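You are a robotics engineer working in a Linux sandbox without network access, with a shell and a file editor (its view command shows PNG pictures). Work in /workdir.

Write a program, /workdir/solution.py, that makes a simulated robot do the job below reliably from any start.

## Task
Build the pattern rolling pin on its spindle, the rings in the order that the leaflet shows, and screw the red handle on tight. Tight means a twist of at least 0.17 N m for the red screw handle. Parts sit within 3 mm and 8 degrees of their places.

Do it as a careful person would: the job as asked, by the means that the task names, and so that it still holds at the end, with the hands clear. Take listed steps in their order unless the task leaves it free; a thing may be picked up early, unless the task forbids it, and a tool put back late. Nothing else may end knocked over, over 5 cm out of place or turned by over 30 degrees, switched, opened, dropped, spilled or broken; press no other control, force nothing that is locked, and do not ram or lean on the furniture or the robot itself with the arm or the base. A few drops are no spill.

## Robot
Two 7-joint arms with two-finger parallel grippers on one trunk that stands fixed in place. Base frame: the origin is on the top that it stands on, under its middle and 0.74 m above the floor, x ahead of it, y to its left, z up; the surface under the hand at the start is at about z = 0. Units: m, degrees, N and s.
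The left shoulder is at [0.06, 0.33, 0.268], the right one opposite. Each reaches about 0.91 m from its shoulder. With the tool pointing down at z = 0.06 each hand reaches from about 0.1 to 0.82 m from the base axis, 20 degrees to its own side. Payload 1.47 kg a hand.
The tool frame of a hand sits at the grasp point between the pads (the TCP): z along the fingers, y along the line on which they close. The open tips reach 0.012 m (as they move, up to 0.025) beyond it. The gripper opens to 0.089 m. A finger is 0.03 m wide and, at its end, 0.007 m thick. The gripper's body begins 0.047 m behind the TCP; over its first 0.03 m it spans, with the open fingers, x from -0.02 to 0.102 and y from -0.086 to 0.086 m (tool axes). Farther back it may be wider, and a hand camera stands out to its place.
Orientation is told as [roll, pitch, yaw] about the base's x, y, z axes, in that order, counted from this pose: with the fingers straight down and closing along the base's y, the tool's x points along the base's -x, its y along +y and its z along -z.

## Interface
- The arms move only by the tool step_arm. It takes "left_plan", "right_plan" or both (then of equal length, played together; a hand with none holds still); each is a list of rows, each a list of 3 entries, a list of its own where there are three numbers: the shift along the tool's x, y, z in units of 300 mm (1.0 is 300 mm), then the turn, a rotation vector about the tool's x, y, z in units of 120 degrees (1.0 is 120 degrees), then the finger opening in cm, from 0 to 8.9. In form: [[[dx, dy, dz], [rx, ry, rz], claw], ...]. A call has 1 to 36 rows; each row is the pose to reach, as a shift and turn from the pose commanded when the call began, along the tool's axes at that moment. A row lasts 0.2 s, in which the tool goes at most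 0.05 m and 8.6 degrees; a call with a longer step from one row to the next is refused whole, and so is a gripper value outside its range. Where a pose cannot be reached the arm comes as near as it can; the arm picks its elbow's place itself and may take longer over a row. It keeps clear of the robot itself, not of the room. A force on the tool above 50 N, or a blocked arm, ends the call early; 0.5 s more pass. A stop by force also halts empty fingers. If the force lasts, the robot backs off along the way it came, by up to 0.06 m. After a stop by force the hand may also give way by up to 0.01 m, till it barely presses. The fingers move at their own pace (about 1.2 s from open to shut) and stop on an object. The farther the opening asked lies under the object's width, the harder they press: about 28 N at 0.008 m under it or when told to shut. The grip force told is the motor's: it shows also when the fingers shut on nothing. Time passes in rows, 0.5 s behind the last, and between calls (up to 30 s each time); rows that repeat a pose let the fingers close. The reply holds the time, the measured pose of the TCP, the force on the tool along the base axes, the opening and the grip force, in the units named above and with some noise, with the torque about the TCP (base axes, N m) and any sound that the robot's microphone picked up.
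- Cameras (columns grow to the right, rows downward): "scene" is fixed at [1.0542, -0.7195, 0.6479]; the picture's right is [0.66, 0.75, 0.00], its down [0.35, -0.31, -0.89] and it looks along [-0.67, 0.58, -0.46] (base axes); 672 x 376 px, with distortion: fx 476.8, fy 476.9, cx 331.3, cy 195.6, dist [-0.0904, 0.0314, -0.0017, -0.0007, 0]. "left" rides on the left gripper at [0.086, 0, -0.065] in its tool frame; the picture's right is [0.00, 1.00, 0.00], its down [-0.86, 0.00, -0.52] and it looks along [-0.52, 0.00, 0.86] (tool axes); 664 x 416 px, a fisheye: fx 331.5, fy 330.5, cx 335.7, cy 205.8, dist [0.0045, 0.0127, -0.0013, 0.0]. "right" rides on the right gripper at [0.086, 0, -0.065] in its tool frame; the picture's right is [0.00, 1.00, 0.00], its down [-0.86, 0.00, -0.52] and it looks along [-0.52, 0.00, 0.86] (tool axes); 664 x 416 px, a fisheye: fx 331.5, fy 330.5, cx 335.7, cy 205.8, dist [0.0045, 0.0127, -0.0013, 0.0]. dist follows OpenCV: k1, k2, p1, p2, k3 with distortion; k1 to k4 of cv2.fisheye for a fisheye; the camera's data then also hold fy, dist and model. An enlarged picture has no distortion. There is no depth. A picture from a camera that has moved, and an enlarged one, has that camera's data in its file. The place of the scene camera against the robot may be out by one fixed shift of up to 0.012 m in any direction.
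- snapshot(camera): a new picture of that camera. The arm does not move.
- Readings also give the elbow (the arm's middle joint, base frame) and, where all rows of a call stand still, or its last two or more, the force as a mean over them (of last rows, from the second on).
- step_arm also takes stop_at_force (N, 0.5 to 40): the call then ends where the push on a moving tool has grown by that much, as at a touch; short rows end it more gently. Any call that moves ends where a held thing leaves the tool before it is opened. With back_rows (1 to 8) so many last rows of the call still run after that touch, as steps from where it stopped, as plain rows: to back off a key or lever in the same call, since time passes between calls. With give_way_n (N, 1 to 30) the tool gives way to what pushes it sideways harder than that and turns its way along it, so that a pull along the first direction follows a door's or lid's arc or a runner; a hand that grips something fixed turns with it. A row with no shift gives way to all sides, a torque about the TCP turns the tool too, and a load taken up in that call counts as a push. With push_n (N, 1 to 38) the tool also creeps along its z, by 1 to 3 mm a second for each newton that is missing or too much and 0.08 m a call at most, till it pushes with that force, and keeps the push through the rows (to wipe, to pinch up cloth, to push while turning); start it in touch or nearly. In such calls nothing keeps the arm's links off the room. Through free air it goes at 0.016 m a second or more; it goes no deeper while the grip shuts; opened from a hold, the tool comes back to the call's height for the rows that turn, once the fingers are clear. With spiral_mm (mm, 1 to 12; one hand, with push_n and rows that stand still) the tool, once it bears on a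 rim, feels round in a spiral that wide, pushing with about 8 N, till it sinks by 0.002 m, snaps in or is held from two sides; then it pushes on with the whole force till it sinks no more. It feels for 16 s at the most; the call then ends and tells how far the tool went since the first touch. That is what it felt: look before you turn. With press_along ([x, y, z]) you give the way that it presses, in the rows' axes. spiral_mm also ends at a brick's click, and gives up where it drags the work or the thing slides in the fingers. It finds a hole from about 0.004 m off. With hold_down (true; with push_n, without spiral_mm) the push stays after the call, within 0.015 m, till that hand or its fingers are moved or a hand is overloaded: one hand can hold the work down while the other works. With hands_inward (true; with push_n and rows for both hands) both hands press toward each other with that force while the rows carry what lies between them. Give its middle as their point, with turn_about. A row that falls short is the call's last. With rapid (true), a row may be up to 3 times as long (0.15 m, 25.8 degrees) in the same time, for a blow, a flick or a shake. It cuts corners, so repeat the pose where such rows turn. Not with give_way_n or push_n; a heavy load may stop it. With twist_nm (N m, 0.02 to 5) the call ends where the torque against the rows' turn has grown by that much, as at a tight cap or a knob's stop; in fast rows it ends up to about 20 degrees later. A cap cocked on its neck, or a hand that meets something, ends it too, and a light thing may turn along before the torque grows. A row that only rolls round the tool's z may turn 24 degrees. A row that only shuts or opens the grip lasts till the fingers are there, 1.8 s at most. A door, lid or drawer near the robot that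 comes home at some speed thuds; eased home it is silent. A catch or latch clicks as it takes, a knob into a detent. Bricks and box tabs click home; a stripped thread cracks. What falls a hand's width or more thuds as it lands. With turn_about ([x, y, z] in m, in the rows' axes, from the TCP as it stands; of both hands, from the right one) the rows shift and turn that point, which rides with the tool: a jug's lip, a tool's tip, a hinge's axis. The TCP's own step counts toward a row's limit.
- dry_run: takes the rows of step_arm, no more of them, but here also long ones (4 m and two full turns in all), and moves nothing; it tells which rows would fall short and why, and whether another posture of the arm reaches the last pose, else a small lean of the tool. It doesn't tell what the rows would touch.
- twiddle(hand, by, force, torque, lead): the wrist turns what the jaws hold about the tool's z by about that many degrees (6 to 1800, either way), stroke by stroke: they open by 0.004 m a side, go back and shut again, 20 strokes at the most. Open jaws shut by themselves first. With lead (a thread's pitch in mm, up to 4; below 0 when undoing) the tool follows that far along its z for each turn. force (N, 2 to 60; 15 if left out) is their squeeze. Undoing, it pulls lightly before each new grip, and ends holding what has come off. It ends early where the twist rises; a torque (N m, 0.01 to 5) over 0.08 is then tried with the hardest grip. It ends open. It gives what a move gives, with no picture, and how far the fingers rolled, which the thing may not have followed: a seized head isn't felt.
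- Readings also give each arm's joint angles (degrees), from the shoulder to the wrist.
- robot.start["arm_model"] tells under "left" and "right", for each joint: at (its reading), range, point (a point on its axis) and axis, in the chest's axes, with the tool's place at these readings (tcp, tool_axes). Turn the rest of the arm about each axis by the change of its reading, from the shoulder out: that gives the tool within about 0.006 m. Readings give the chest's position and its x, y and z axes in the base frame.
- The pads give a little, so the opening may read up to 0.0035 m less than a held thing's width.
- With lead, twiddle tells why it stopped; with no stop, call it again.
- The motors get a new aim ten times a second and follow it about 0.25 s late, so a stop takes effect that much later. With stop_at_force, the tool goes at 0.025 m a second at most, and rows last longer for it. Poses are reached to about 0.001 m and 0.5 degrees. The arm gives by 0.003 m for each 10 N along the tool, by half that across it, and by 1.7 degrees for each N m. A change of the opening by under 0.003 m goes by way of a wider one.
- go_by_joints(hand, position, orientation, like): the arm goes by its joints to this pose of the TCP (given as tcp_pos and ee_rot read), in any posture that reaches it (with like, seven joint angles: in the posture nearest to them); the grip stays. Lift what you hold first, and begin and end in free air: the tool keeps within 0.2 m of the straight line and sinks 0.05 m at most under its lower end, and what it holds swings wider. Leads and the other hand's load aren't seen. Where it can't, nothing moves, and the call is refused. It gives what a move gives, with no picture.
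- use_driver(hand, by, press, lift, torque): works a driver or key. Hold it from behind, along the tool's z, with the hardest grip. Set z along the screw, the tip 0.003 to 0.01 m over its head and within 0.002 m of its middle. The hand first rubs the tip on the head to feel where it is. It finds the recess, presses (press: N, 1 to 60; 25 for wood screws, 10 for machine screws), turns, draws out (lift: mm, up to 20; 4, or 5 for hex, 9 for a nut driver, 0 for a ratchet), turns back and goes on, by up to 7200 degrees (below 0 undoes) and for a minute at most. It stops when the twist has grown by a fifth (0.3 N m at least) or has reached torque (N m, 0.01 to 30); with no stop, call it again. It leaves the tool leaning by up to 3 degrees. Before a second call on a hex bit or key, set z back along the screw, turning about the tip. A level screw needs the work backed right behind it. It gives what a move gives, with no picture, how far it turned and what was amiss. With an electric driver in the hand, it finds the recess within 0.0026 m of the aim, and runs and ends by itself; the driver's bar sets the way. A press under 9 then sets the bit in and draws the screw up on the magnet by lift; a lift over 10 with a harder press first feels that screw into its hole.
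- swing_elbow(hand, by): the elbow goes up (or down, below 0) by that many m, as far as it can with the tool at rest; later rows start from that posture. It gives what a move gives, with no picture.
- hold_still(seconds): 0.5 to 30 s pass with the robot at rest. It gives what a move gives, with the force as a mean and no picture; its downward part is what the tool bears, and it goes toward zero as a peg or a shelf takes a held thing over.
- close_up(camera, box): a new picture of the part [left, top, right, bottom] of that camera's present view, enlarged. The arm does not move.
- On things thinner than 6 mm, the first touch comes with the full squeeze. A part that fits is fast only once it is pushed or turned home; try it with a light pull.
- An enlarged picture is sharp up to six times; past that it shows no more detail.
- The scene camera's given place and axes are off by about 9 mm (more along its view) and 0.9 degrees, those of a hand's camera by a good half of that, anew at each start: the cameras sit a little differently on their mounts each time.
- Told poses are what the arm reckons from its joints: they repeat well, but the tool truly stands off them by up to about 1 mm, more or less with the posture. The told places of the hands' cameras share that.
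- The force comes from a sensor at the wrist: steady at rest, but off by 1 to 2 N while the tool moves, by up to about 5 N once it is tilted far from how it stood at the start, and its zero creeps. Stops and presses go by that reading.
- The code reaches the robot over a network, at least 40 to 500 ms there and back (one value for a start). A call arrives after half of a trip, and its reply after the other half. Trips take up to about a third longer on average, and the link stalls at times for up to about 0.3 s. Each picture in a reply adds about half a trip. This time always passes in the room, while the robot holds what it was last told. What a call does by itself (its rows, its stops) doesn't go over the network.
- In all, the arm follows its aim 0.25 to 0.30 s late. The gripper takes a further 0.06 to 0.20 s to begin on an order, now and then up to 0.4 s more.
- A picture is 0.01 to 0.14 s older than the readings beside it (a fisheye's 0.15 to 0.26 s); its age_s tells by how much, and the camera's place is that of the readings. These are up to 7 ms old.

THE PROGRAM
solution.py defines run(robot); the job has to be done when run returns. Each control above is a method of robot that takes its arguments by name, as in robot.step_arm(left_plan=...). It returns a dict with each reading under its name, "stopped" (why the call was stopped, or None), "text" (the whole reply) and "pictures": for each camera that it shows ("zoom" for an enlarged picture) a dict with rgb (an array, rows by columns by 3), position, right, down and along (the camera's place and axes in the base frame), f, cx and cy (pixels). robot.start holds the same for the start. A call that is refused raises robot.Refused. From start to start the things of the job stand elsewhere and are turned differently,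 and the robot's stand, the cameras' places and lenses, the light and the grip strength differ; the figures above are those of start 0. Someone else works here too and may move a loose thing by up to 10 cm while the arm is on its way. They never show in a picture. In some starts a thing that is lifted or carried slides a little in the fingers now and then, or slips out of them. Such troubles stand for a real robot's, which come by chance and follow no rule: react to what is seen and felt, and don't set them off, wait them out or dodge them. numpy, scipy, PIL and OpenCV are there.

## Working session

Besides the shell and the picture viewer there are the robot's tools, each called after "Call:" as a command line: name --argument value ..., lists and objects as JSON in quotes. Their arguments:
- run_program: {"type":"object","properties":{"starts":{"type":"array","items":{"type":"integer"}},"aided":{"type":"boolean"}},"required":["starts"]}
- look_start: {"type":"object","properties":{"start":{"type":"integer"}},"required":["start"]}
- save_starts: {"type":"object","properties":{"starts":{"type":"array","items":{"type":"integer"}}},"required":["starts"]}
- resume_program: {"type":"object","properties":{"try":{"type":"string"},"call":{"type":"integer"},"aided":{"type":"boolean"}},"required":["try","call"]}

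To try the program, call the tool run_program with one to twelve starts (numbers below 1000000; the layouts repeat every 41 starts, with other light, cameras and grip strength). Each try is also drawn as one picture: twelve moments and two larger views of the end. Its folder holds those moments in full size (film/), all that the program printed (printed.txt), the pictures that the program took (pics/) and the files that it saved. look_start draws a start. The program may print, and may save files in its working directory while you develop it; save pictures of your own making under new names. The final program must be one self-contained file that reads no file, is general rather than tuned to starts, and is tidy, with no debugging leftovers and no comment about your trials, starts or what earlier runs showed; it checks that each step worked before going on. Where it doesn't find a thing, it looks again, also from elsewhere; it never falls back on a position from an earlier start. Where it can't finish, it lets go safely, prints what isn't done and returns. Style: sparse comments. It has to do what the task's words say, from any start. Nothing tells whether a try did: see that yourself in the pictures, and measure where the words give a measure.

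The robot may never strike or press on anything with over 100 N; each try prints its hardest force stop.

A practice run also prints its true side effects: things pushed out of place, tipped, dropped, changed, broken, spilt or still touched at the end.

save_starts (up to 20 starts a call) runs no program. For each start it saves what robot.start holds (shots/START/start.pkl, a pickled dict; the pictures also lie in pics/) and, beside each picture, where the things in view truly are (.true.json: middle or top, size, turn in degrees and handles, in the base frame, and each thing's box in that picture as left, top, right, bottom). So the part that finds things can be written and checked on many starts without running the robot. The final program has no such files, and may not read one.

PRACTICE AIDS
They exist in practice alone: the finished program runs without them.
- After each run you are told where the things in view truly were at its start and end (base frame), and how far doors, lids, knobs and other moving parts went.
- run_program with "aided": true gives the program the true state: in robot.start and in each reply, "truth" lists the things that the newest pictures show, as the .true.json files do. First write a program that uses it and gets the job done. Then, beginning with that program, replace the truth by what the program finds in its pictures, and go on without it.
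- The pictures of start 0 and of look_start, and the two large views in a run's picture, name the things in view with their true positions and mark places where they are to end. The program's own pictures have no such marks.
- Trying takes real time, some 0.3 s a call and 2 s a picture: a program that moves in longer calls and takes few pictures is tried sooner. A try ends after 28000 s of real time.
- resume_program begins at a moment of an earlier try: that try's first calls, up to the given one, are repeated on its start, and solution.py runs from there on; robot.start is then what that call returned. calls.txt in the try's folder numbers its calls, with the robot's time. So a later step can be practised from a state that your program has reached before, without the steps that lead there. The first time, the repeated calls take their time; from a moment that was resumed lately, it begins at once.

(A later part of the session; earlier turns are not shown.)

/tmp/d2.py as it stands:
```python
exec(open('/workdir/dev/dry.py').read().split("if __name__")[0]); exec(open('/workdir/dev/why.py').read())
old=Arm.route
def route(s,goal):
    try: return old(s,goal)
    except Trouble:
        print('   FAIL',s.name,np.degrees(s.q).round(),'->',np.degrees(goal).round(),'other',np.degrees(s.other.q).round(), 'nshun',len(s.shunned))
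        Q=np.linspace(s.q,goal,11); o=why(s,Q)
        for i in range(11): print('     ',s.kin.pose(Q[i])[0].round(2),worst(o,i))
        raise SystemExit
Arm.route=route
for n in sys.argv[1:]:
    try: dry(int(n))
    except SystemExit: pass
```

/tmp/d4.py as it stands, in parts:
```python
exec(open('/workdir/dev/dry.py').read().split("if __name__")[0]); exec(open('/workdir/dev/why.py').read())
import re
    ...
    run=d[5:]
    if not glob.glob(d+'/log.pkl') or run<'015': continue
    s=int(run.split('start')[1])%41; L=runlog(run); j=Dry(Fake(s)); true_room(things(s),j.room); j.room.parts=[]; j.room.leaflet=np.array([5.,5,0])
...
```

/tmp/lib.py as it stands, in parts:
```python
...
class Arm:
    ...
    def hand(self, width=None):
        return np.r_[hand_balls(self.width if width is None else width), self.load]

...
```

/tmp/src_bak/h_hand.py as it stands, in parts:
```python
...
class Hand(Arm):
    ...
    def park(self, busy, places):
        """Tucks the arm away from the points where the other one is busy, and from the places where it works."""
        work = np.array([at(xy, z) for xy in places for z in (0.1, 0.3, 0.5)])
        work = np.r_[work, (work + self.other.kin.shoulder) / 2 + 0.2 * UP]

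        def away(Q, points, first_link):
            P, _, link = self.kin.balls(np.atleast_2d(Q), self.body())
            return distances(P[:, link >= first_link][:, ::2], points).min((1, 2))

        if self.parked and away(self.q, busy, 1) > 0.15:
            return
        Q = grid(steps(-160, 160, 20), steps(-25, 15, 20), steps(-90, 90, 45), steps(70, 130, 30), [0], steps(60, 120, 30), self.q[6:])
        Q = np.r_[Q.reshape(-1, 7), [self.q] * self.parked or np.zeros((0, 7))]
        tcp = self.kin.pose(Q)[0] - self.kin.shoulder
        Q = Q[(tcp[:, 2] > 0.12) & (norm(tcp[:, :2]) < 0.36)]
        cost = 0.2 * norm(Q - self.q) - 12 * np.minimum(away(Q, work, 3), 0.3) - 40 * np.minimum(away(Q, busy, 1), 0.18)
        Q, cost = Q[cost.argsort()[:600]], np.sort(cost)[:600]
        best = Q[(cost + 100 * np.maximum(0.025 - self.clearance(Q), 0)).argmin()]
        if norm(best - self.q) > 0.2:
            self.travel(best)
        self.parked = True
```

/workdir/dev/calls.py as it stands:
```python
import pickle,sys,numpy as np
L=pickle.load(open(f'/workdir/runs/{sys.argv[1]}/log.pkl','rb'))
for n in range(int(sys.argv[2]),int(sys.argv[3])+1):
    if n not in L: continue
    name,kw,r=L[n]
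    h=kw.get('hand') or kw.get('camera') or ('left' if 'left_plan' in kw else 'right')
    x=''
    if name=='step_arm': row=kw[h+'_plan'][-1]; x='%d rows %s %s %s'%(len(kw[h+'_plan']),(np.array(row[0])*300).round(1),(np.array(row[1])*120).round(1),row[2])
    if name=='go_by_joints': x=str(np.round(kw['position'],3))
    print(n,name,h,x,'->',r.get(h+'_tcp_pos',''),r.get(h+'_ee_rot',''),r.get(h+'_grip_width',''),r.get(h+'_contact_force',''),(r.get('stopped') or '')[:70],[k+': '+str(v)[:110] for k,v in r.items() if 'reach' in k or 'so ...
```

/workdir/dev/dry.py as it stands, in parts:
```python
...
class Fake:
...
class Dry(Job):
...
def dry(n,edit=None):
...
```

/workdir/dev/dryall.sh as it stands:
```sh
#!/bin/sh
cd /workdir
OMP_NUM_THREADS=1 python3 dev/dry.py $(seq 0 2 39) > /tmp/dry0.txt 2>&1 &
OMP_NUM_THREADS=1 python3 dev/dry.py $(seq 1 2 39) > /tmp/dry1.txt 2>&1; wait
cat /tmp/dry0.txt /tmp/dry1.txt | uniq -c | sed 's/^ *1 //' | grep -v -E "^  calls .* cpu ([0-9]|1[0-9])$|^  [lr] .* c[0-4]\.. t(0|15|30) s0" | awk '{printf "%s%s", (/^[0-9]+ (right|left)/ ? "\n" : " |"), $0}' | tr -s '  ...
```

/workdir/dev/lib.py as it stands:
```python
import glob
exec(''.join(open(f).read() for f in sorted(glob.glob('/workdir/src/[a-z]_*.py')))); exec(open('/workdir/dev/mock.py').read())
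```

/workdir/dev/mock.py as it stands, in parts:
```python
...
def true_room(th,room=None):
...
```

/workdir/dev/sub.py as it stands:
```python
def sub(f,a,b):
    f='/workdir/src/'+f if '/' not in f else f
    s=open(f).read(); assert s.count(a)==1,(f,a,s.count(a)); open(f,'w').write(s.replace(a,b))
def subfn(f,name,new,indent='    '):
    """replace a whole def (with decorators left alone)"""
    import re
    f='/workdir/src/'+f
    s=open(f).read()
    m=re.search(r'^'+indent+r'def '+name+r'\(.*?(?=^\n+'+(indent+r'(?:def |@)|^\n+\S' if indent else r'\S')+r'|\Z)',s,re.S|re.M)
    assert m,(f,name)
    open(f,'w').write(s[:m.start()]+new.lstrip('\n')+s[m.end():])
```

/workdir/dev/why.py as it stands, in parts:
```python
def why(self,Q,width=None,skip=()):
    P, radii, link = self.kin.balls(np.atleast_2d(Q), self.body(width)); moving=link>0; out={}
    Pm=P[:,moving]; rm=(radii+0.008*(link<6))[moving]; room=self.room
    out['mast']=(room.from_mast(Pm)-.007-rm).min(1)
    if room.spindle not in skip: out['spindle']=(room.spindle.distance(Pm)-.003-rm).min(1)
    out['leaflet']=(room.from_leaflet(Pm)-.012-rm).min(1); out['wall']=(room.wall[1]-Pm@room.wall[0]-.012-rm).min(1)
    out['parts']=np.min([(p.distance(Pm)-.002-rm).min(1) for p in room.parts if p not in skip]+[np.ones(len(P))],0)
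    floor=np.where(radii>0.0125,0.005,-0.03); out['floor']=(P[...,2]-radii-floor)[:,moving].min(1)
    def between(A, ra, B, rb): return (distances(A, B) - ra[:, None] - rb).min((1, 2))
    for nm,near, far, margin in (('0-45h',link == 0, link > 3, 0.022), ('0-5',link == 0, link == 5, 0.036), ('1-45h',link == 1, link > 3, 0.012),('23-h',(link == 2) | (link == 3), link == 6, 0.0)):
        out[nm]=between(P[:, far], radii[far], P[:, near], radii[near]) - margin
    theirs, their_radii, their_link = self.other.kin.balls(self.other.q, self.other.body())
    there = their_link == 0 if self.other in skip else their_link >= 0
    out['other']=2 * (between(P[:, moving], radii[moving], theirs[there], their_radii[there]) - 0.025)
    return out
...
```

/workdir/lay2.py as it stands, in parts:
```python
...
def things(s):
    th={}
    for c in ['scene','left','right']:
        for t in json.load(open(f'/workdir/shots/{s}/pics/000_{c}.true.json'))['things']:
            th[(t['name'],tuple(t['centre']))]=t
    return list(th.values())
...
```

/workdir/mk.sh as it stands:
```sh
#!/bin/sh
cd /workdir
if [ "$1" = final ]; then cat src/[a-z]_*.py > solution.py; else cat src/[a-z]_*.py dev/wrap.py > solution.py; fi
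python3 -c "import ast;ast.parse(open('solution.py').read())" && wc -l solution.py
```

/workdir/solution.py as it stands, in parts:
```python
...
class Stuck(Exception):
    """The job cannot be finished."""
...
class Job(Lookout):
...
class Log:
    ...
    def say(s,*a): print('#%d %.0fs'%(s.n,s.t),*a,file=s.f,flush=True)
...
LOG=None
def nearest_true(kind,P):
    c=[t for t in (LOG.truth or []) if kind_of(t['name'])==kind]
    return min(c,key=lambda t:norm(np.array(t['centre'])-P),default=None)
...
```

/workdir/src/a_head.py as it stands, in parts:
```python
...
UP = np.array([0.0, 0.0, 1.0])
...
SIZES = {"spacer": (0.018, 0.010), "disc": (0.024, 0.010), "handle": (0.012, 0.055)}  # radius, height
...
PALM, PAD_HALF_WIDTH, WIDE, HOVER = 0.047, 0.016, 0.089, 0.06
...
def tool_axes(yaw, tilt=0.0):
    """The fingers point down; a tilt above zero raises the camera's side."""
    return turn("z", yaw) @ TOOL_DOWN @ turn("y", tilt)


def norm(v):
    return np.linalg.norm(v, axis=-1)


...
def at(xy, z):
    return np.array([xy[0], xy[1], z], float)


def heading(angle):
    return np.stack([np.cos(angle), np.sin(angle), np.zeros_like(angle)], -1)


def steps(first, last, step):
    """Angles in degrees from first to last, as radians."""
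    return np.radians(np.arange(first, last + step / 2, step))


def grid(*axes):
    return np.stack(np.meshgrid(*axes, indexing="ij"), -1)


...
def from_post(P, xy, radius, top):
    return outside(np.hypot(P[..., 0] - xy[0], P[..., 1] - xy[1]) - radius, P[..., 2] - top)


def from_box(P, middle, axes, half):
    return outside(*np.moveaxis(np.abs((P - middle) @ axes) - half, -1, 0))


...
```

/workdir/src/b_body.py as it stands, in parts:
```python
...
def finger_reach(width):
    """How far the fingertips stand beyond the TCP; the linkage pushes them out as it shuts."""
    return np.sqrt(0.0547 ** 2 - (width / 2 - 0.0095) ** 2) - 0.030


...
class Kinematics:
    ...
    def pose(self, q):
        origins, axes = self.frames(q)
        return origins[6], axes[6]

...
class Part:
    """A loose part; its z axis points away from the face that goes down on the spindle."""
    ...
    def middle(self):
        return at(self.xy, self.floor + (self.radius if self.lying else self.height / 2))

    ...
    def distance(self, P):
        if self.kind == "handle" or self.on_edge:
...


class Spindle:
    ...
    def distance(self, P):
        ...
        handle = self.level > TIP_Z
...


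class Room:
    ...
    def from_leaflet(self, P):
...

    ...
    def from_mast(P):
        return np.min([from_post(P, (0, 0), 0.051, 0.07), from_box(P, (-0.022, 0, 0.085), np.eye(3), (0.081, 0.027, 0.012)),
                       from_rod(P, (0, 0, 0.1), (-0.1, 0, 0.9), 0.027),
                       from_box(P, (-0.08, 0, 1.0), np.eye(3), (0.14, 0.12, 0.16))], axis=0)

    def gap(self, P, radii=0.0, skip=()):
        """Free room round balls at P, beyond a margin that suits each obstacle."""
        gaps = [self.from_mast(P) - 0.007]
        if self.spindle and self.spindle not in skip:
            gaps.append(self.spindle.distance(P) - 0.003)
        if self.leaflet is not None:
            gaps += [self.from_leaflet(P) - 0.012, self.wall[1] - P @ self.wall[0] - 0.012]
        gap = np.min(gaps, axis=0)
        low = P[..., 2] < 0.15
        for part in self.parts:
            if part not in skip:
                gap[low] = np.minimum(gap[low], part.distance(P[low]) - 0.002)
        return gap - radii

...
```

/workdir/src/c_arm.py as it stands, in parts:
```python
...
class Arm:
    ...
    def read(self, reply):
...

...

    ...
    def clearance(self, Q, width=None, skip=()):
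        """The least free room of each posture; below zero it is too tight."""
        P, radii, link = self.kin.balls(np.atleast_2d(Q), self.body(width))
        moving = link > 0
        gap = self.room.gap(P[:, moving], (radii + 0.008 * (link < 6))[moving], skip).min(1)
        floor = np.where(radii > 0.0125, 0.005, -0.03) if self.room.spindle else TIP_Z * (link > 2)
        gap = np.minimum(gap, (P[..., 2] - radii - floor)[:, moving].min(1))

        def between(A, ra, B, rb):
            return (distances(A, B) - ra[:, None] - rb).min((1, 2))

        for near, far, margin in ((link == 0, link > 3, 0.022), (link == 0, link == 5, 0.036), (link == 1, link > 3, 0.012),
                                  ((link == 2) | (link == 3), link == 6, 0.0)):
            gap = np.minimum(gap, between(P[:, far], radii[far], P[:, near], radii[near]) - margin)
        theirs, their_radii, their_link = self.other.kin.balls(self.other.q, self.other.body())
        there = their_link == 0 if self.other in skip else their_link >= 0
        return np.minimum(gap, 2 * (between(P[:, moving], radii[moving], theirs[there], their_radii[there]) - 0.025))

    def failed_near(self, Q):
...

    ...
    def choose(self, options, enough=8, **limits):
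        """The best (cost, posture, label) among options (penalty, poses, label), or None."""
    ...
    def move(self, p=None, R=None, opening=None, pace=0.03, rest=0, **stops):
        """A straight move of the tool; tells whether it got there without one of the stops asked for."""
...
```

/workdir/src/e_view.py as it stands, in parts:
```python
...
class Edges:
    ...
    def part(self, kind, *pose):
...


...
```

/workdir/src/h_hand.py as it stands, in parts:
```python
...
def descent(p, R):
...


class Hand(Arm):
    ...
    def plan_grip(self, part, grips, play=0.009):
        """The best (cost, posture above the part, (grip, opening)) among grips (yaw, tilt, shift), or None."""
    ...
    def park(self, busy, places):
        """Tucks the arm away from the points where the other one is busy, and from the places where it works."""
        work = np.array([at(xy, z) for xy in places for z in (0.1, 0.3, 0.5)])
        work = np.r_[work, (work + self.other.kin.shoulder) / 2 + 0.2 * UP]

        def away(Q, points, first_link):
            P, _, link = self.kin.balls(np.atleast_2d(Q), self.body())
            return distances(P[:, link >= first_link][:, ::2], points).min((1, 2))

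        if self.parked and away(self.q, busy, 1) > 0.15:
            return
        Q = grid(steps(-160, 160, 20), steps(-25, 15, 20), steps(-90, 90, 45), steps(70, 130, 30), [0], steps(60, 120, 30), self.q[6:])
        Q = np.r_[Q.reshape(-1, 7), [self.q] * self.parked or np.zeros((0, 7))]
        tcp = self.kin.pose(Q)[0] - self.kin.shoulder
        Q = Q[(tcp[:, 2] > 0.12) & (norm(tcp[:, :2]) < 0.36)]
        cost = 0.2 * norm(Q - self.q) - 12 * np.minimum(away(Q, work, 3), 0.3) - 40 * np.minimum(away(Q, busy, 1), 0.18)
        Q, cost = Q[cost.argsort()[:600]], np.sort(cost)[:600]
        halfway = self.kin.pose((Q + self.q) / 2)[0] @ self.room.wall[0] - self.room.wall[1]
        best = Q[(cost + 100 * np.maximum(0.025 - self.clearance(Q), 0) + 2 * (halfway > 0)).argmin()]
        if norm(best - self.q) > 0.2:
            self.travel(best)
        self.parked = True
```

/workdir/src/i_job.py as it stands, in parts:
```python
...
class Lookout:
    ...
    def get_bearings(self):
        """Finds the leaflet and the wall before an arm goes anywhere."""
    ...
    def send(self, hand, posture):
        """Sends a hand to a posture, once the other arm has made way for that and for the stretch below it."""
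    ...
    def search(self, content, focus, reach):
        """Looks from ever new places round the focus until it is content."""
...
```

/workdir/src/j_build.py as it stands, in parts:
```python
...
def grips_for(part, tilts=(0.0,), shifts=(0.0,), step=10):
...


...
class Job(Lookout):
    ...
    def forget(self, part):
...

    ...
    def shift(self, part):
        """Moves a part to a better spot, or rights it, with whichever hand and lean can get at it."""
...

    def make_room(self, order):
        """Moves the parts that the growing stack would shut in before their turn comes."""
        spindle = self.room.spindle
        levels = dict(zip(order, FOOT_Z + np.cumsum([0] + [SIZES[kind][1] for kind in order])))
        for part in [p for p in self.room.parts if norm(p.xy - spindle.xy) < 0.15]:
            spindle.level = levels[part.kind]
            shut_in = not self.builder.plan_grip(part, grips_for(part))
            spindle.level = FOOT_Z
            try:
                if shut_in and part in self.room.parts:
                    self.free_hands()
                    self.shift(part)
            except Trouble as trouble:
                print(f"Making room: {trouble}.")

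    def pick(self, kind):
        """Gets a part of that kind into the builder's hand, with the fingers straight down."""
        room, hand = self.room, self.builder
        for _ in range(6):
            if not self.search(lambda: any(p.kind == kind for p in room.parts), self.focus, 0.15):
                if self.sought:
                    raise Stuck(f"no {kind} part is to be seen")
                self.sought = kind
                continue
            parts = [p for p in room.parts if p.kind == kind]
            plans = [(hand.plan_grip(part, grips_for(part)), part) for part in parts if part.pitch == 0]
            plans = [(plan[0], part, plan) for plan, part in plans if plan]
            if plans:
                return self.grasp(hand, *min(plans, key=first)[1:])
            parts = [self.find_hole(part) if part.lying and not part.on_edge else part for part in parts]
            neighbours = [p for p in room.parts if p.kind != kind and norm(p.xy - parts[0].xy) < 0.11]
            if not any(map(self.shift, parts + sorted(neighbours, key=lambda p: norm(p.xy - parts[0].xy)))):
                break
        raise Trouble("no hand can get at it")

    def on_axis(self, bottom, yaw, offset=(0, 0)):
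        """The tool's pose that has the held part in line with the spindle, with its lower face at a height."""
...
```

View /workdir/pics/m.png

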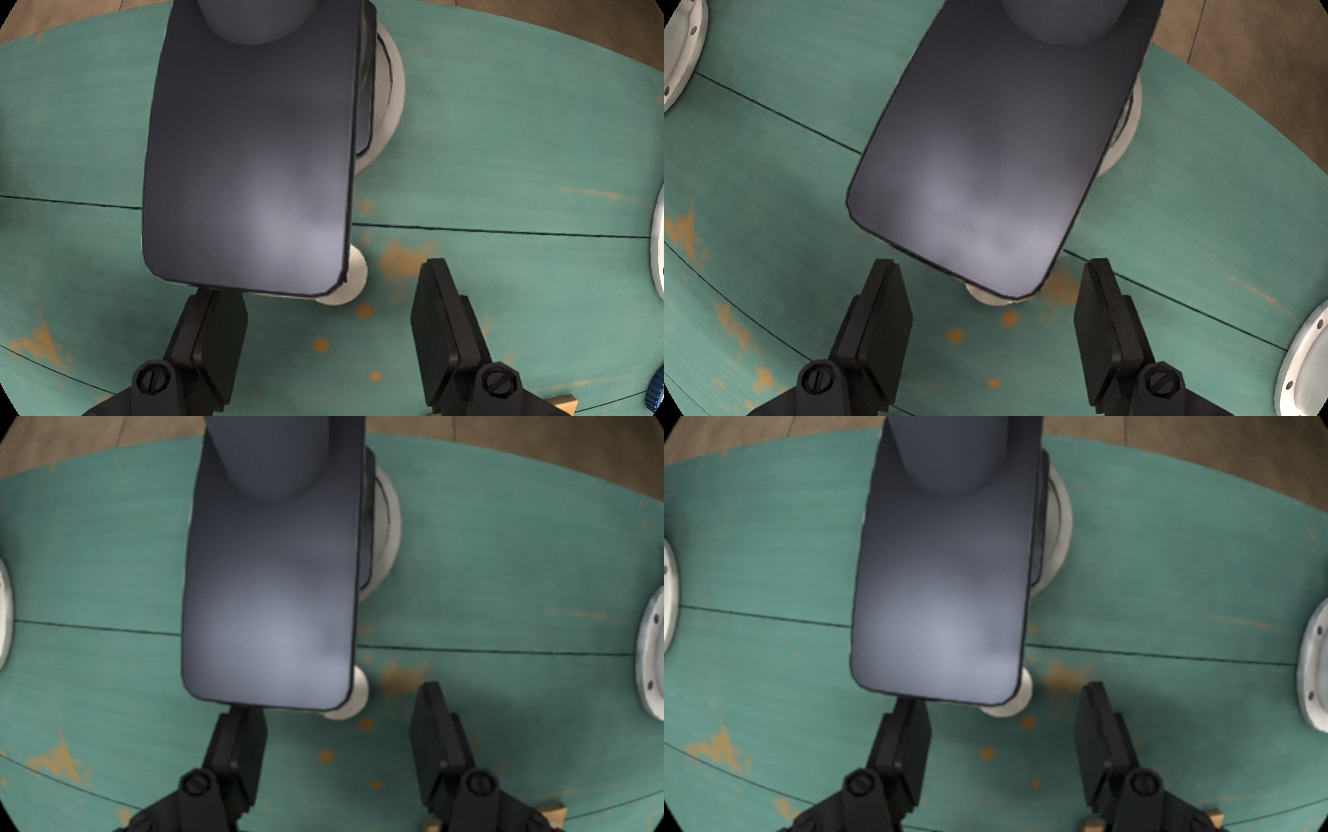

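```bash
cd /workdir; python3 - <<'E'
exec(open('dev/sub.py').read())
sub('b_body.py','from_post(P, (0, 0), 0.051, 0.07), from_box(P, (-0.022, 0, 0.085), np.eye(3), (0.081, 0.027, 0.012)),','from_post(P, (0, 0), 0.057, 0.07), from_box(P, (-0.015, 0, 0.085), np.eye(3), (0.088, 0.027, 0.012)),')
sub('b_body.py','(-0.1, 0, 0.9), 0.027)','(-0.1, 0, 0.9), 0.033)')
sub('b_body.py','self.from_mast(P) - 0.007','self.from_mast(P)')
sub('/workdir/dev/why.py','from_mast(Pm)-.007','from_mast(Pm)')
E
sed -i "s/or run<'015'/or run<'025'/" /tmp/d4.py; python3 /tmp/d4.py | cut -c1-330
```

```text
mast [('25_start34', 247, 'st', -2), ('25_start34', 143, 'st', -1), ('25_start34', 248, 'st', -1), ('25_start34', 246, 'go', -1), ('25_start34', 141, 'go', 0), ('25_start34', 142, 'st', 0), ('25_start34', 264, 'go', 1), ('25_start24', 131, 'st', 1), ('25_start34', 265, 'st', 1)]
0-45h [('25_start24', 214, 'st', 2), ('25_start24', 212, 'st', 2), ('25_start24', 213, 'st', 2), ('25_start24', 208, 'st', 2), ('25_start24', 209, 'st', 2), ('25_start24', 207, 'go', 2), ('25_start24', 211, 'st', 2), ('25_start34', 158, 'st', 4), ('25_start28', 130, 'go', 5)]
0-5 [('25_start24', 90, 'st', 10), ('25_start24', 91, 'st', 10), ('25_start24', 88, 'st', 10), ('25_start24', 84, 'go', 10), ('25_start24', 85, 'st', 10), ('25_start24', 86, 'st', 10), ('25_start24', 89, 'st', 11), ('25_start25', 69, 'st', 23), ('25_start25', 68, 'st', 23)]
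1-45h [('25_start25', 221, 'st', 9), ('25_start25', 220, 'st', 9, 'STOP'), ('25_start25', 217, 'go', 13), ('25_start25', 222, 'st', 15), ('25_start25', 219, 'st', 17), ('25_start25', 218, 'go', 17), ('25_start24', 208, 'st', 31), ('25_start24', 209, 'st', 31), ('25_start24', 207, 'go', 31)]
23-h [('25_start28', 35, 'go', 24), ('25_start34', 306, 'go', 41), ('25_start24', 92, 'go', 57), ('25_start24', 83, 'go', 58), ('25_start34', 305, 'go', 61), ('25_start34', 370, 'go', 71), ('25_start34', 307, 'go', 73), ('25_start34', 368, 'go', 77), ('25_start25', 200, 'go', 78)]
other [('25_start24', 194, 'go', 10), ('25_start24', 200, 'go', 12), ('25_start24', 199, 'go', 16), ('25_start34', 212, 'st', 16), ('25_start24', 198, 'go', 16), ('25_start24', 193, 'go', 18), ('25_start34', 305, 'go', 21), ('25_start34', 207, 'go', 24), ('25_start34', 213, 'st', 24)]
025_start24 94 1-45h 163 23-h 179 mast 185
025_start24 188 other -5 mast 117 23-h 159
025_start24 192 other -5 mast 117 23-h 159
025_start24 198 other 2 mast 132 23-h 161
025_start25 18 23-h 94 mast 179 1-45h 232
025_start25 114 mast 109 1-45h 165 23-h 179
025_start25 214 mast 80 1-45h 86 0-5 89
025_start34 18 23-h 83 mast 178 1-45h 232
025_start34 128 mast 104 1-45h 168 23-h 178
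025_start34 338 other 9 mast 67 23-h 198
025_start34 342 other 28 mast 79 23-h 197
```

```bash
cd /workdir; python3 - <<'E'
exec(open('dev/sub.py').read())
sub('c_arm.py','their_radii[there]) - 0.025))','their_radii[there]) - 0.033))')
sub('/workdir/dev/why.py','- 0.025)','- 0.033)')
sub('j_build.py','''    def make_room(self, order):''','''    def drag(self, part):
        """Draws a part out of a corner, with the shut fingertips pressed on its top."""
        ways, top = heading(steps(0, 340, 20)), 2 * part.middle[2] - part.floor
        tracks = part.middle + np.linspace(0, 0.06, 7)[:, None] * ways[:, None]
        free = np.min([self.room.gap(tracks, skip=(part,)), *(from_post(tracks, h.kin.shoulder, 0.065, 1) for h in self.hands)], axis=0)
        worth = np.minimum(free[:, -1], 0.09) - 0.02 * norm(tracks[:, -1, :2] - self.room.spindle.xy)
        worth[free.min(1) < min(free[0, 0], part.radius) - 0.002] = -1
        options = []
        for i in [i for i in (-worth).argsort()[:4] if worth[i] > 0]:
            for yaw, tilt in grid(steps(0, 330, 30), steps(-45, 45, 15)).reshape(-1, 2):
                R = tool_axes(yaw, tilt)
                p = at(part.xy, top) + 0.4 * part.radius * (not part.lying) * ways[i]
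                p = p - R @ [-np.sign(tilt) * PAD_HALF_WIDTH, 0, finger_reach(0)]
                options.append((abs(tilt) - 40 * worth[i], descent(p, R) + [(p + d * ways[i], R) for d in (0.03, 0.06)], ways[i]))
        plans = [(hand.choose(options, width=0, skip=(part, hand.other)), hand) for hand in self.hands]
        plans = [(plan[0] + (hand is not self.builder), hand, plan) for plan, hand in plans if plan]
        if not plans:
            return False
        _, hand, (_, posture, way) = min(plans, key=first)
        hand.move(opening=0)
        self.send(hand, posture)
        self.forget(part)
        self.focus = part.xy + 0.06 * way[:2]
        hand.move(hand.aim_p - (HOVER + 0.008) * UP, pace=0.01, stop_at_force=4)
        hand.move(hand.aim_p + 0.06 * way - 0.001 * UP, pace=0.005, stop_at_force=15)
        hand.move(hand.aim_p + HOVER * UP)
        return True

    def make_room(self, order):''')
sub('j_build.py','''        for _ in range(6):
            if not self.search(lambda: any(p.kind == kind''','''        for attempt in range(6):
            if not self.search(lambda: any(p.kind == kind''')
sub('j_build.py','''            neighbours = [p for p in room.parts if p.kind != kind and norm(p.xy - parts[0].xy) < 0.11]
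            if not any(map(self.shift, parts + sorted(neighbours, key=lambda p: norm(p.xy - parts[0].xy)))):
                break
''','''            neighbours = [p for p in room.parts if p.kind != kind and norm(p.xy - parts[0].xy) < 0.11]
            neighbours.sort(key=lambda p: norm(p.xy - parts[0].xy))
            remedies = [map(self.drag, parts), map(self.shift, neighbours)][::1 if attempt % 2 else -1]
            if not any(map(any, [map(self.shift, parts), *remedies])):
                break
''')
E
cat > dev/corner.py <<'E'
"""random awkward landings: which remedy gets the part"""
exec(open('/workdir/dev/dry.py').read().split("if __name__")[0])
rng=np.random.default_rng(int(sys.argv[1])); tally=Counter()
for it in range(int(sys.argv[2])):
    n=rng.integers(40); j=Dry(Fake(n)); j.get_bearings(); true_room(things(n),j.room); sp=j.room.spindle; j.room.parts=j.room.parts[4:]; sp.level=rng.uniform(.08,.2)
    for k in range(4):
        kind=rng.choice(['red','spacer','disc','handle']); r=SIZES[kind][0]; edge=rng.random()<.3 or kind=='handle'
        while 1:
            xy=sp.xy+rng.normal(0,.2,2); p=Part(kind,xy,rng.uniform(0,6),np.pi/2*edge); P=at(xy,.01)[None]
            c={'mast':j.room.from_mast(P)[0]+.006,'leaflet':j.room.from_leaflet(P)[0],'stand':sp.distance(P)[0],'wall':j.room.wall[1]-P[0]@j.room.wall[0],'base':min(norm(xy-h.kin.shoulder[:2]) for h in j.hands)-.063}
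            w=min(c,key=c.get)
            if (.03 if kind=='handle' else r)<c[w]<r+.025 and j.room.gap(P)[0]>.01 and xy[0]>-.05: break
        j.room.parts.append(p); t=time.process_time(); b=j.builder
        res='direct' if not edge and b.plan_grip(p,grips_for(p)) else None
        if not res:
            j.grasp=lambda *a:0; j.set_down=lambda *a:0; j.send=lambda *a:0
            for h in j.hands: h.move=lambda *a,**k:0
            res='shift' if j.shift(p) else 'drag' if j.drag(p) else 'NONE'
        if res=='NONE': print(n,kind,'edge'*edge,xy.round(3),w,'%.3f'%c[w],'cpu %.0f'%(time.process_time()-t),flush=True)
        tally[w,res]+=1; j.forget(p)
print(sorted(tally.items()))
E
(OMP_NUM_THREADS=1 python3 dev/corner.py 1 15 > /tmp/o1 2>&1 &  OMP_NUM_THREADS=1 python3 dev/corner.py 2 15 > /tmp/o2 2>&1; wait); cat /tmp/o1 /tmp/o2
```

```text
38 handle edge [0.005 0.25 ] base 0.034 cpu 2
14 disc  [0.579 0.441] wall 0.039 cpu 3
21 red  [0.643 0.447] wall 0.033 cpu 3
[(('base', 'NONE'), 1), (('base', 'shift'), 3), (('leaflet', 'direct'), 1), (('leaflet', 'drag'), 4), (('leaflet', 'shift'), 5), (('mast', 'direct'), 1), (('mast', 'shift'), 6), (('stand', 'direct'), 13), (('stand', 'drag'), 2), (('stand', 'shift'), 21), (('wall', 'NONE'), 2), (('wall', 'shift'), 1)]
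33 spacer edge [0.411 0.345] leaflet 0.031 cpu 1
23 handle edge [ 0.077 -0.033] mast 0.033 cpu 2
32 handle edge [ 0.023 -0.243] base 0.031 cpu 2
27 spacer  [ 0.067 -0.017] mast 0.018 cpu 4
1 spacer edge [ 0.074 -0.031] mast 0.030 cpu 6
1 disc  [0.694 0.323] leaflet 0.026 cpu 3
38 disc edge [-0.006 -0.271] base 0.025 cpu 2
38 spacer  [0.133 0.284] base 0.023 cpu 14
5 handle edge [0.159 0.331] base 0.037 cpu 2
37 handle edge [ 0.15  -0.303] base 0.031 cpu 2
[(('base', 'NONE'), 5), (('base', 'shift'), 9), (('leaflet', 'NONE'), 2), (('leaflet', 'direct'), 3), (('leaflet', 'drag'), 1), (('leaflet', 'shift'), 7), (('mast', 'NONE'), 3), (('mast', 'drag'), 2), (('mast', 'shift'), 5), (('stand', 'direct'), 9), (('stand', 'drag'), 1), (('stand', 'shift'), 13)]
```

```bash
cd /workdir; cat > /tmp/d6.py <<'E'
exec(open('/workdir/dev/dry.py').read().split("if __name__")[0])
j=Dry(Fake(28)); j.get_bearings(); true_room(things(28),j.room); j.room.parts=[p for p in j.room.parts if p.kind in('blue','brown','disc','handle')]+[Part('spacer',(.236,-.05))]; j.room.spindle.level=.133
p=Part('red',(.076,.005)); j.room.parts.append(p); j.focus=p.xy
j.grasp=lambda h,p,plan:print('grasp',h.name,plan); j.set_down=lambda *a:0
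print(j.shift(p)); print(j.drag(p), j.focus, j.builder.p, j.builder.R)
E
python3 /tmp/d6.py
cat > dev/dragtest.py <<'E'

def make_room(self,order):
    for kind in ('green','spacer','disc','red'):
        part=[p for p in self.room.parts if p.kind==kind][0]
        if kind=='red':
            old=self.builder.choose; self.builder.choose=lambda o,**k: old([x for x in o if x[1][0][1][2,2]>-.9],**k); self.builder.other.choose=lambda *a,**k:None
        a=part.xy.copy(); self.drag(part); f=self.focus
        if kind=='red': del self.builder.choose
        it=iter([0,1,1]); self.search(lambda:next(it),self.focus,.1)
        LOG.say('DRAG',kind,a,'meant',f,'true',nearest_true(kind,at(f,0))['centre'])
    raise Stuck('test over')
Job.make_room=make_room
E
./mk.sh; cat dev/dragtest.py >> solution.py
```

```text
grasp right (np.float64(5.988924852814154), array([ 1.4686, -0.0256, -0.3366,  2.5972,  0.8343,  0.9769, -2.4609]), ((np.float64(6.1086523819801535), np.float64(0.6981317007977318), 0.0), 0.073))
True
False [0.076 0.005] [0.3911 0.0288 0.4021] [[-1.      0.      0.    ]
 [ 0.      1.      0.0035]
 [ 0.      0.0035 -1.    ]]
1807 solution.py
```

Call:
run_program --starts '[8]' --aided true

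```text
start 8: the program ran to its end; ended at 110 s after 85 calls; force stops 0; side effects: none; picture: runs/026_start8/film.png
truly, at the start (base frame, m): green leaf ring middle [0.264, -0.245, 0.009], turned 55.0 degrees; white spacer middle [0.263, -0.014, 0.005], turned 130.0 degrees; yellow dot ring middle [0.311, 0.097, 0.009], turned 108.0 degrees; white spacer middle [0.687, -0.018, 0.005], turned -18.0 degrees; red diamond ring middle [0.561, -0.048, 0.009], turned -37.0 degrees; white spacer middle [0.348, -0.17, 0.005], turned -97.0 degrees; blue stripe ring middle [0.492, 0.103, 0.009], turned -135.0 degrees; white spacer middle [0.654, -0.106, 0.005], turned 163.0 degrees; brown cross ring middle [0.207, -0.11, 0.009], turned -17.0 degrees; wooden end disc middle [0.601, 0.064, 0.005], turned 159.0 degrees; red screw handle middle [0.43, -0.158, 0.028], turned 121.0 degrees; square spindle middle [0.4, -0.07, 0.123], turned 0.0 degrees; pin leaflet middle [0.606, 0.332, 0.133], turned -2.0 degrees
truly, at the end (base frame, m): green leaf ring middle [0.357, -0.294, 0.009], turned 49.0 degrees; white spacer middle [0.263, -0.014, 0.005], turned 130.0 degrees; yellow dot ring middle [0.311, 0.097, 0.009], turned 108.0 degrees; white spacer middle [0.687, -0.018, 0.005], turned -18.0 degrees; red diamond ring middle [0.561, -0.042, 0.009], turned -37.0 degrees; white spacer middle [0.348, -0.17, 0.005], turned -97.0 degrees; blue stripe ring middle [0.492, 0.103, 0.009], turned -135.0 degrees; white spacer middle [0.628, -0.151, 0.005], turned 163.0 degrees; brown cross ring middle [0.207, -0.11, 0.009], turned -17.0 degrees; wooden end disc middle [0.608, 0.07, 0.005], turned 159.0 degrees; red screw handle middle [0.43, -0.158,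 0.028], turned 121.0 degrees; pin leaflet middle [0.606, 0.332, 0.133], turned -2.0 degrees
The leaflet's order: green, spacer, yellow, spacer, red, spacer, blue, spacer, brown, disc, handle
Not done: test over. Not fitted: green, yellow, red, blue, brown, spacer, spacer, spacer, spacer, disc, handle.
```

```bash
cd /workdir; grep -v "like off" runs/026_start8/dev.txt | cut -c1-200 | tail -22; n=$(grep -m1 DRAG runs/026_start8/dev.txt | cut -d' ' -f1 | tr -d '#'); python3 dev/calls.py 026_start8 $((n-14)) $((n-2)) | cut -c1-200
```

```text
#0 0s bearings [ 0.5982  0.2249 -0.0183] (array([0.0096, 1.    , 0.    ]), np.float64(0.4769169935011838)) right [ 0.3915 -0.0641]
#4 6s park left [ -54.  -23.   42.  100.   -2.  120. -142.]
#18 9s observe right [ 0.42 -0.1   0.46] seen 11 known 11 worst 9.0 disc fix [0. 0. 0. 0. 0. 0.]
#21 14s observe right [ 0.35 -0.08  0.31] seen 10 known 11 worst 4.7 disc fix [ 0.5 -2.3 -1.3  2.5  2.2  1. ]
#26 22s observe right [ 0.43 -0.11  0.31] seen 10 known 11 worst 5.2 spacer fix [ 1.5 -1.8 -2.4  3.4  0.9  4. ]
#30 27s observe right [ 0.42 -0.03  0.31] seen 7 known 11 worst 4.9 spacer fix [ 2.3 -1.3 -2.4  4.5 -0.6  4.8]
#31 27s spindle [ 0.4001 -0.0715] -0.6 right (array([0.0009, 1.    , 0.    ]), np.float64(0.47336063468604833))
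#35 32s order ['green', 'spacer', 'yellow', 'spacer', 'red', 'spacer', 'blue', 'spacer', 'brown', 'disc', 'handle']
#47 51s observe right [ 0.42 -0.2   0.46] seen 9 known 11 worst 2.9 green fix [ 0.9 -1.3 -2.8  4.4  4.4 -3.6]
#47 51s DRAG green [ 0.2617 -0.2458] meant [ 0.3077 -0.2844] true [0.357, -0.294, 0.009]
#52 60s    step_arm {'stopped': "stopped in row 7 (right hand): the force on the tool changed by as much as was asked; the commanded pose now lies on the row's line, as far along as the tool
#59 70s observe right [ 0.5  -0.3   0.46] seen 8 known 11 worst 2.4 disc fix [ 1.  -1.4 -2.1  4.4  4.7 -5.4]
#59 70s DRAG spacer [ 0.6555 -0.1083] meant [ 0.6255 -0.1602] true [0.628, -0.151, 0.005]
#64 80s    step_arm {'stopped': "stopped in row 7 (right hand): the force on the tool changed by as much as was asked; the commanded pose now lies on the row's line, as far along as the tool
#71 90s observe right [ 0.58 -0.2   0.46] seen 8 known 11 worst 3.1 disc fix [ 1.1 -1.5 -2.4  4.   4.3 -5.1]
#71 90s DRAG disc [0.6013 0.0616] meant [0.6472 0.1001] true [0.608, 0.07, 0.005]
#75 98s    step_arm {'stopped': "stopped in row 7 (right hand): the force on the tool changed by as much as was asked; the commanded pose now lies on the row's line, as far along as the tool
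#82 106s observe right [ 0.5  -0.2   0.46] seen 10 known 11 worst 3.2 red fix [ 1.2 -1.7 -2.1  3.8  4.3 -5.2]
#82 106s DRAG red [ 0.5616 -0.0498] meant [0.5316 0.0022] true [0.561, -0.042, 0.009]
#85 110s park right [  0. -25.  -0.  70.   0.  90.  18.]
#85 110s cpu 9
33 go_by_joints right [ 0.58 -0.06  0.32] -> [0.5804, -0.0606, 0.32] [0.2, -45.1, 68.7] 0.0888 [-0.4, 0.0, 0.0]  
34 step_arm right 1 rows [0. 0. 0.] [0. 0. 0.] 8.9 -> [0.5801, -0.0602, 0.3201] [-0.1, -45.0, 69.0] 0.0888 [-0.6, -0.2, 0.3]  
35 close_up right  ->      
36 step_arm right 1 rows [0. 0. 0.] [0. 0. 0.] 0.0 -> [0.5801, -0.0602, 0.32] [0.0, -45.0, 69.0] 0.0 [-0.5, 0.0, 0.2]  
37 go_by_joints right [ 0.422 -0.151  0.216] -> [0.4215, -0.1519, 0.2159] [-8.0, -19.5, 95.1] 0.0 [-0.1, -0.3, 0.0]  
38 go_by_joints right [ 0.27  -0.253  0.102] -> [0.2701, -0.2527, 0.1018] [0.0, 0.0, 120.1] 0.0 [-0.1, -0.2, 0.2]  
39 step_arm right 1 rows [0. 0. 0.] [0. 0. 0.] 0.0 -> [0.2701, -0.2526, 0.1018] [0.1, 0.0, 120.1] 0.0 [0.0, -0.2, 0.4]  
40 step_arm right 7 rows [-0.  0. 68.] [0. 0. 0.] 0.0 -> [0.2698, -0.2526, 0.0336] [0.1, 0.0, 120.1] 0.0 [0.1, -0.1, 0.1]  
41 step_arm right 13 rows [ 56.4 -20.5   1. ] [0. 0. 0.] 0.0 -> [0.3159, -0.2914, 0.0332] [0.1, 0.0, 120.0] 0.0 [-0.3, -0.1, 0.0]  
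42 step_arm right 3 rows [  0.  -0. -60.] [0. 0. 0.] 0.0 -> [0.3155, -0.2915, 0.0932] [0.0, 0.1, 120.0] 0.0 [-0.2, -0.4, 0.0]  
43 go_by_joints right [ 0.415 -0.244  0.272] -> [0.4149, -0.2445, 0.2722] [1.2, 7.7, 122.6] 0.0 [0.2, 0.0, 0.0]  
44 go_by_joints right [ 0.42 -0.2   0.46] -> [0.4198, -0.2001, 0.4597] [-0.1, 14.3, 119.9] 0.0 [0.0, 0.0, 0.2]  
45 step_arm right 1 rows [0. 0. 0.] [0. 0. 0.] 0.0 -> [0.4198, -0.2003, 0.4596] [0.0, 14.3, 119.9] 0.0 [0.5, -0.1, 0.1]  
```

```bash
cd /workdir; cp src/j_build.py dev/j_with_drag.txt; python3 - <<'E'
exec(open('dev/sub.py').read())
s=open('src/j_build.py').read()
a=s.index('    def drag(self'); b=s.index('    def make_room(')
open('src/j_build.py','w').write(s[:a]+s[b:])
sub('j_build.py','''        for attempt in range(6):
            if not self.search''','''        for _ in range(6):
            if not self.search''')
sub('j_build.py','''            neighbours.sort(key=lambda p: norm(p.xy - parts[0].xy))
            remedies = [map(self.drag, parts), map(self.shift, neighbours)][::1 if attempt % 2 else -1]
            if not any(map(any, [map(self.shift, parts), *remedies])):
''','''            if not any(map(self.shift, parts + sorted(neighbours, key=lambda p: norm(p.xy - parts[0].xy)))):
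''')
E
./mk.sh; time dev/dryall.sh
```

```text
1777 solution.py
4 right [ 0.5 -0.07] | 2 The green part: there is no free way for the left arm. | calls 234 cpu 26
10 right [0.23 0.2 ] | l spacer [0.01 0.09] c5.8 t30 s0.0 q5/6 [-150. -16.]
14 right [ 0.5 -0.07] | 2 The spacer part: there is no free way for the left arm. | 2 The spacer part: there is no free way for the left arm. | 2 The spacer part: there is no free way for the left arm. |The spacer part: there is no free way for the left arm. |The spacer part: there is no free way for the left arm. | 2 The spacer part: there is no free way for the left arm. |The spacer part: there is no free way for t
30 right [0.23 0.15] | r brown [0.12 0.23] c3.7 t50 s0.0 q5/6 [117. 26.]
34 right [0.23 0.15] | l spacer [0.1 0.43] c3.0 t50 s0.0 q5/6 [-21. 85.] | r spacer [0.09 0.02] c5.1 t30 s0.0 q5/6 [16. 65.]
38 right [0.18 0.05] | r spacer [ 0.09 -0.01] c5.6 t30 s0.0 q5/6 [40. 47.]
11 right [ 0.5 -0.07] | 2 The green part: there is no free way for the left arm. | 2 The red part: there is no free way for the left arm. | 2 The red part: there is no free way for the left arm. | 2 The red part: there is no free way for the left arm. | calls 283 cpu 68
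27 right [ 0.4 -0.07] |The green part: there is no free way for the left arm.
31 right [ 0.4 -0.07] | 2 The red part: there is no free way for the left arm. | 2 The red part: there is no free way for the left arm. | calls 227 cpu 38
real	5m12.438s
user	9m54.310s
sys	0m0.934s
```

```bash
cd /workdir; python3 /tmp/d2.py 4 14 > /tmp/o1 & python3 /tmp/d2.py 11 27 > /tmp/o2; wait; cat /tmp/o1 /tmp/o2
```

```text
4 right [ 0.5  -0.07]
   FAIL left [  48.  -15.  -10.  103.   -2.   91. -142.] -> [ 140.   -5.    0.   70.    0.  120. -142.] other [  65.  -36.  -25.  113.  -15.  100. -138.] nshun 1
      [0.38 0.1  0.4 ] wall 1 23-h 153 mast 192
      [0.33 0.05 0.42] wall 13 other 88 23-h 150
      [0.27 0.   0.43] wall 29 other 86 23-h 146
      [ 0.21 -0.03  0.44] wall 38 other 100 mast 130
      [ 0.14 -0.05  0.46] wall 41 mast 73 other 127
      [ 0.07 -0.05  0.47] mast 18 wall 44 23-h 133
      [ 0.01 -0.05  0.48] mast -19 wall 48 23-h 127
      [-0.06 -0.02  0.49] mast -57 wall 39 23-h 121
      [-0.12  0.01  0.51] mast -44 wall 31 23-h 115
      [-0.17  0.05  0.52] mast -20 wall 24 23-h 109
      [-0.21  0.1   0.53] mast 12 wall 18 23-h 103
14 right [ 0.5  -0.07]
  l spacer [0.64 0.12] c1.5 t0 s0.0 q5/6 [-1. 54.]
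   FAIL left [ 27.  36.   1.  92.  -1.  52. -72.] -> [140.  -5.   0.  70.   0. 120. -72.] other [ 20. -25. -45.  70.   0. 120. -60.] nshun 1
      [0.6  0.05 0.08] spindle 36 parts 47 floor 83
      [ 0.53 -0.05  0.13] spindle -15 wall 124 parts 126
      [ 0.45 -0.13  0.18] spindle 12 wall 128 parts 147
      [ 0.34 -0.18  0.23] wall 119 spindle 132 23-h 155
      [ 0.23 -0.21  0.28] other 74 wall 105 mast 126
      [ 0.12 -0.21  0.33] other -82 mast 71 wall 91
      [ 0.02 -0.18  0.37] other -65 mast 13 wall 76
      [-0.07 -0.13  0.41] mast -12 wall 61 other 75
      [-0.14 -0.07  0.46] mast -56 wall 48 23-h 116
      [-0.19  0.01  0.49] mast -37 wall 34 23-h 107
      [-0.21  0.1   0.53] mast 12 wall 18 23-h 97
11 right [ 0.5  -0.07]
   FAIL left [  37.  -19.   -2.  111.   -1.   88. -145.] -> [ 140.   -5.    0.   70.    0.  120. -145.] other [  59.  -21.  -20.  114.   -7.   86. -139.] nshun 1
      [0.37 0.12 0.38] wall -7 other 65 23-h 159
      [0.33 0.07 0.4 ] wall 1 other 20 23-h 156
      [0.28 0.02 0.41] wall 14 other 21 23-h 152
      [ 0.22 -0.01  0.43] wall 30 other 48 mast 136
      [ 0.15 -0.04  0.44] wall 32 mast 81 other 112
      [ 0.08 -0.05  0.46] mast 28 wall 36 23-h 133
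      [ 0.01 -0.04  0.47] mast -10 wall 42 23-h 126
      [-0.06 -0.02  0.49] mast -52 wall 41 23-h 120
      [-0.12  0.01  0.5 ] mast -47 wall 32 23-h 113
      [-0.17  0.05  0.51] mast -21 wall 25 23-h 106
      [-0.21  0.1   0.53] mast 12 wall 18 23-h 99
27 right [ 0.4  -0.07]
  r spacer [ 0.49 -0.02] c2.2 t15 s0.0 q5/6 [ 2. 65.]
   FAIL left [ -60.  -25.   45.  100.   -0.  120. -146.] -> [ 140.   -5.    0.   70.    0.  120. -146.] other [ 70.  21.   0. 115.  -0.  44. -78.] nshun 1
      [0.33 0.36 0.42] wall 48 other 75 23-h 98
      [0.33 0.29 0.44] other 65 wall 88 23-h 98
      [0.32 0.22 0.45] wall 64 other 75 23-h 98
      [0.29 0.16 0.47] wall 48 other 76 23-h 98
      [0.25 0.1  0.48] other -12 wall 41 23-h 98
      [0.19 0.05 0.49] other -100 wall 45 mast 79
      [0.11 0.02 0.5 ] other -54 mast 38 wall 39
      [0.03 0.   0.51] mast -7 other 39 wall 41
      [-0.05  0.01  0.52] mast -76 wall 48 23-h 98
      [-0.14  0.04  0.52] mast -21 wall 33 23-h 98
      [-0.21  0.1   0.53] mast 12 wall 18 23-h 98
```

```bash
cd /workdir; python3 - <<'E'
exec(open('dev/sub.py').read())
sub('h_hand.py','''        halfway = self.kin.pose((Q + self.q) / 2)[0] @ self.room.wall[0] - self.room.wall[1]
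        best = Q[(cost + 100 * np.maximum(0.025 - self.clearance(Q), 0) + 2 * (halfway > 0)).argmin()]
''','''        best = Q[(cost + 100 * np.maximum(0.025 - self.clearance(Q), 0)).argmin()]
''')
sub('h_hand.py','''        Q, cost = Q[cost.argsort()[:600]]''','''        sweep = self.kin.pose(np.linspace(np.c_[np.full(len(Q), self.q[0]), Q[:, 1:]], Q, 12))[0]
        cost += 3 * (self.room.gap(sweep[2:], 0.07) < 0).any(0) + 3 * self.failed_near(Q)
        Q, cost = Q[cost.argsort()[:600]]''')
E
./mk.sh; time dev/dryall.sh
```

```text
1778 solution.py
10 right [0.23 0.2 ] | l spacer [0.01 0.09] c5.8 t30 s0.0 q5/6 [-150. -16.]
30 right [0.23 0.15] | r brown [0.12 0.23] c3.7 t50 s0.0 q5/6 [117. 26.]
34 right [0.23 0.15] | l spacer [0.1 0.43] c3.1 t50 s0.0 q5/6 [-21. 85.] | r spacer [0.09 0.02] c5.1 t30 s0.0 q5/6 [16. 65.]
38 right [0.18 0.05] | r spacer [ 0.09 -0.01] c5.6 t30 s0.0 q5/6 [40. 47.]
real	3m25.854s
user	6m32.695s
sys	0m0.916s
```

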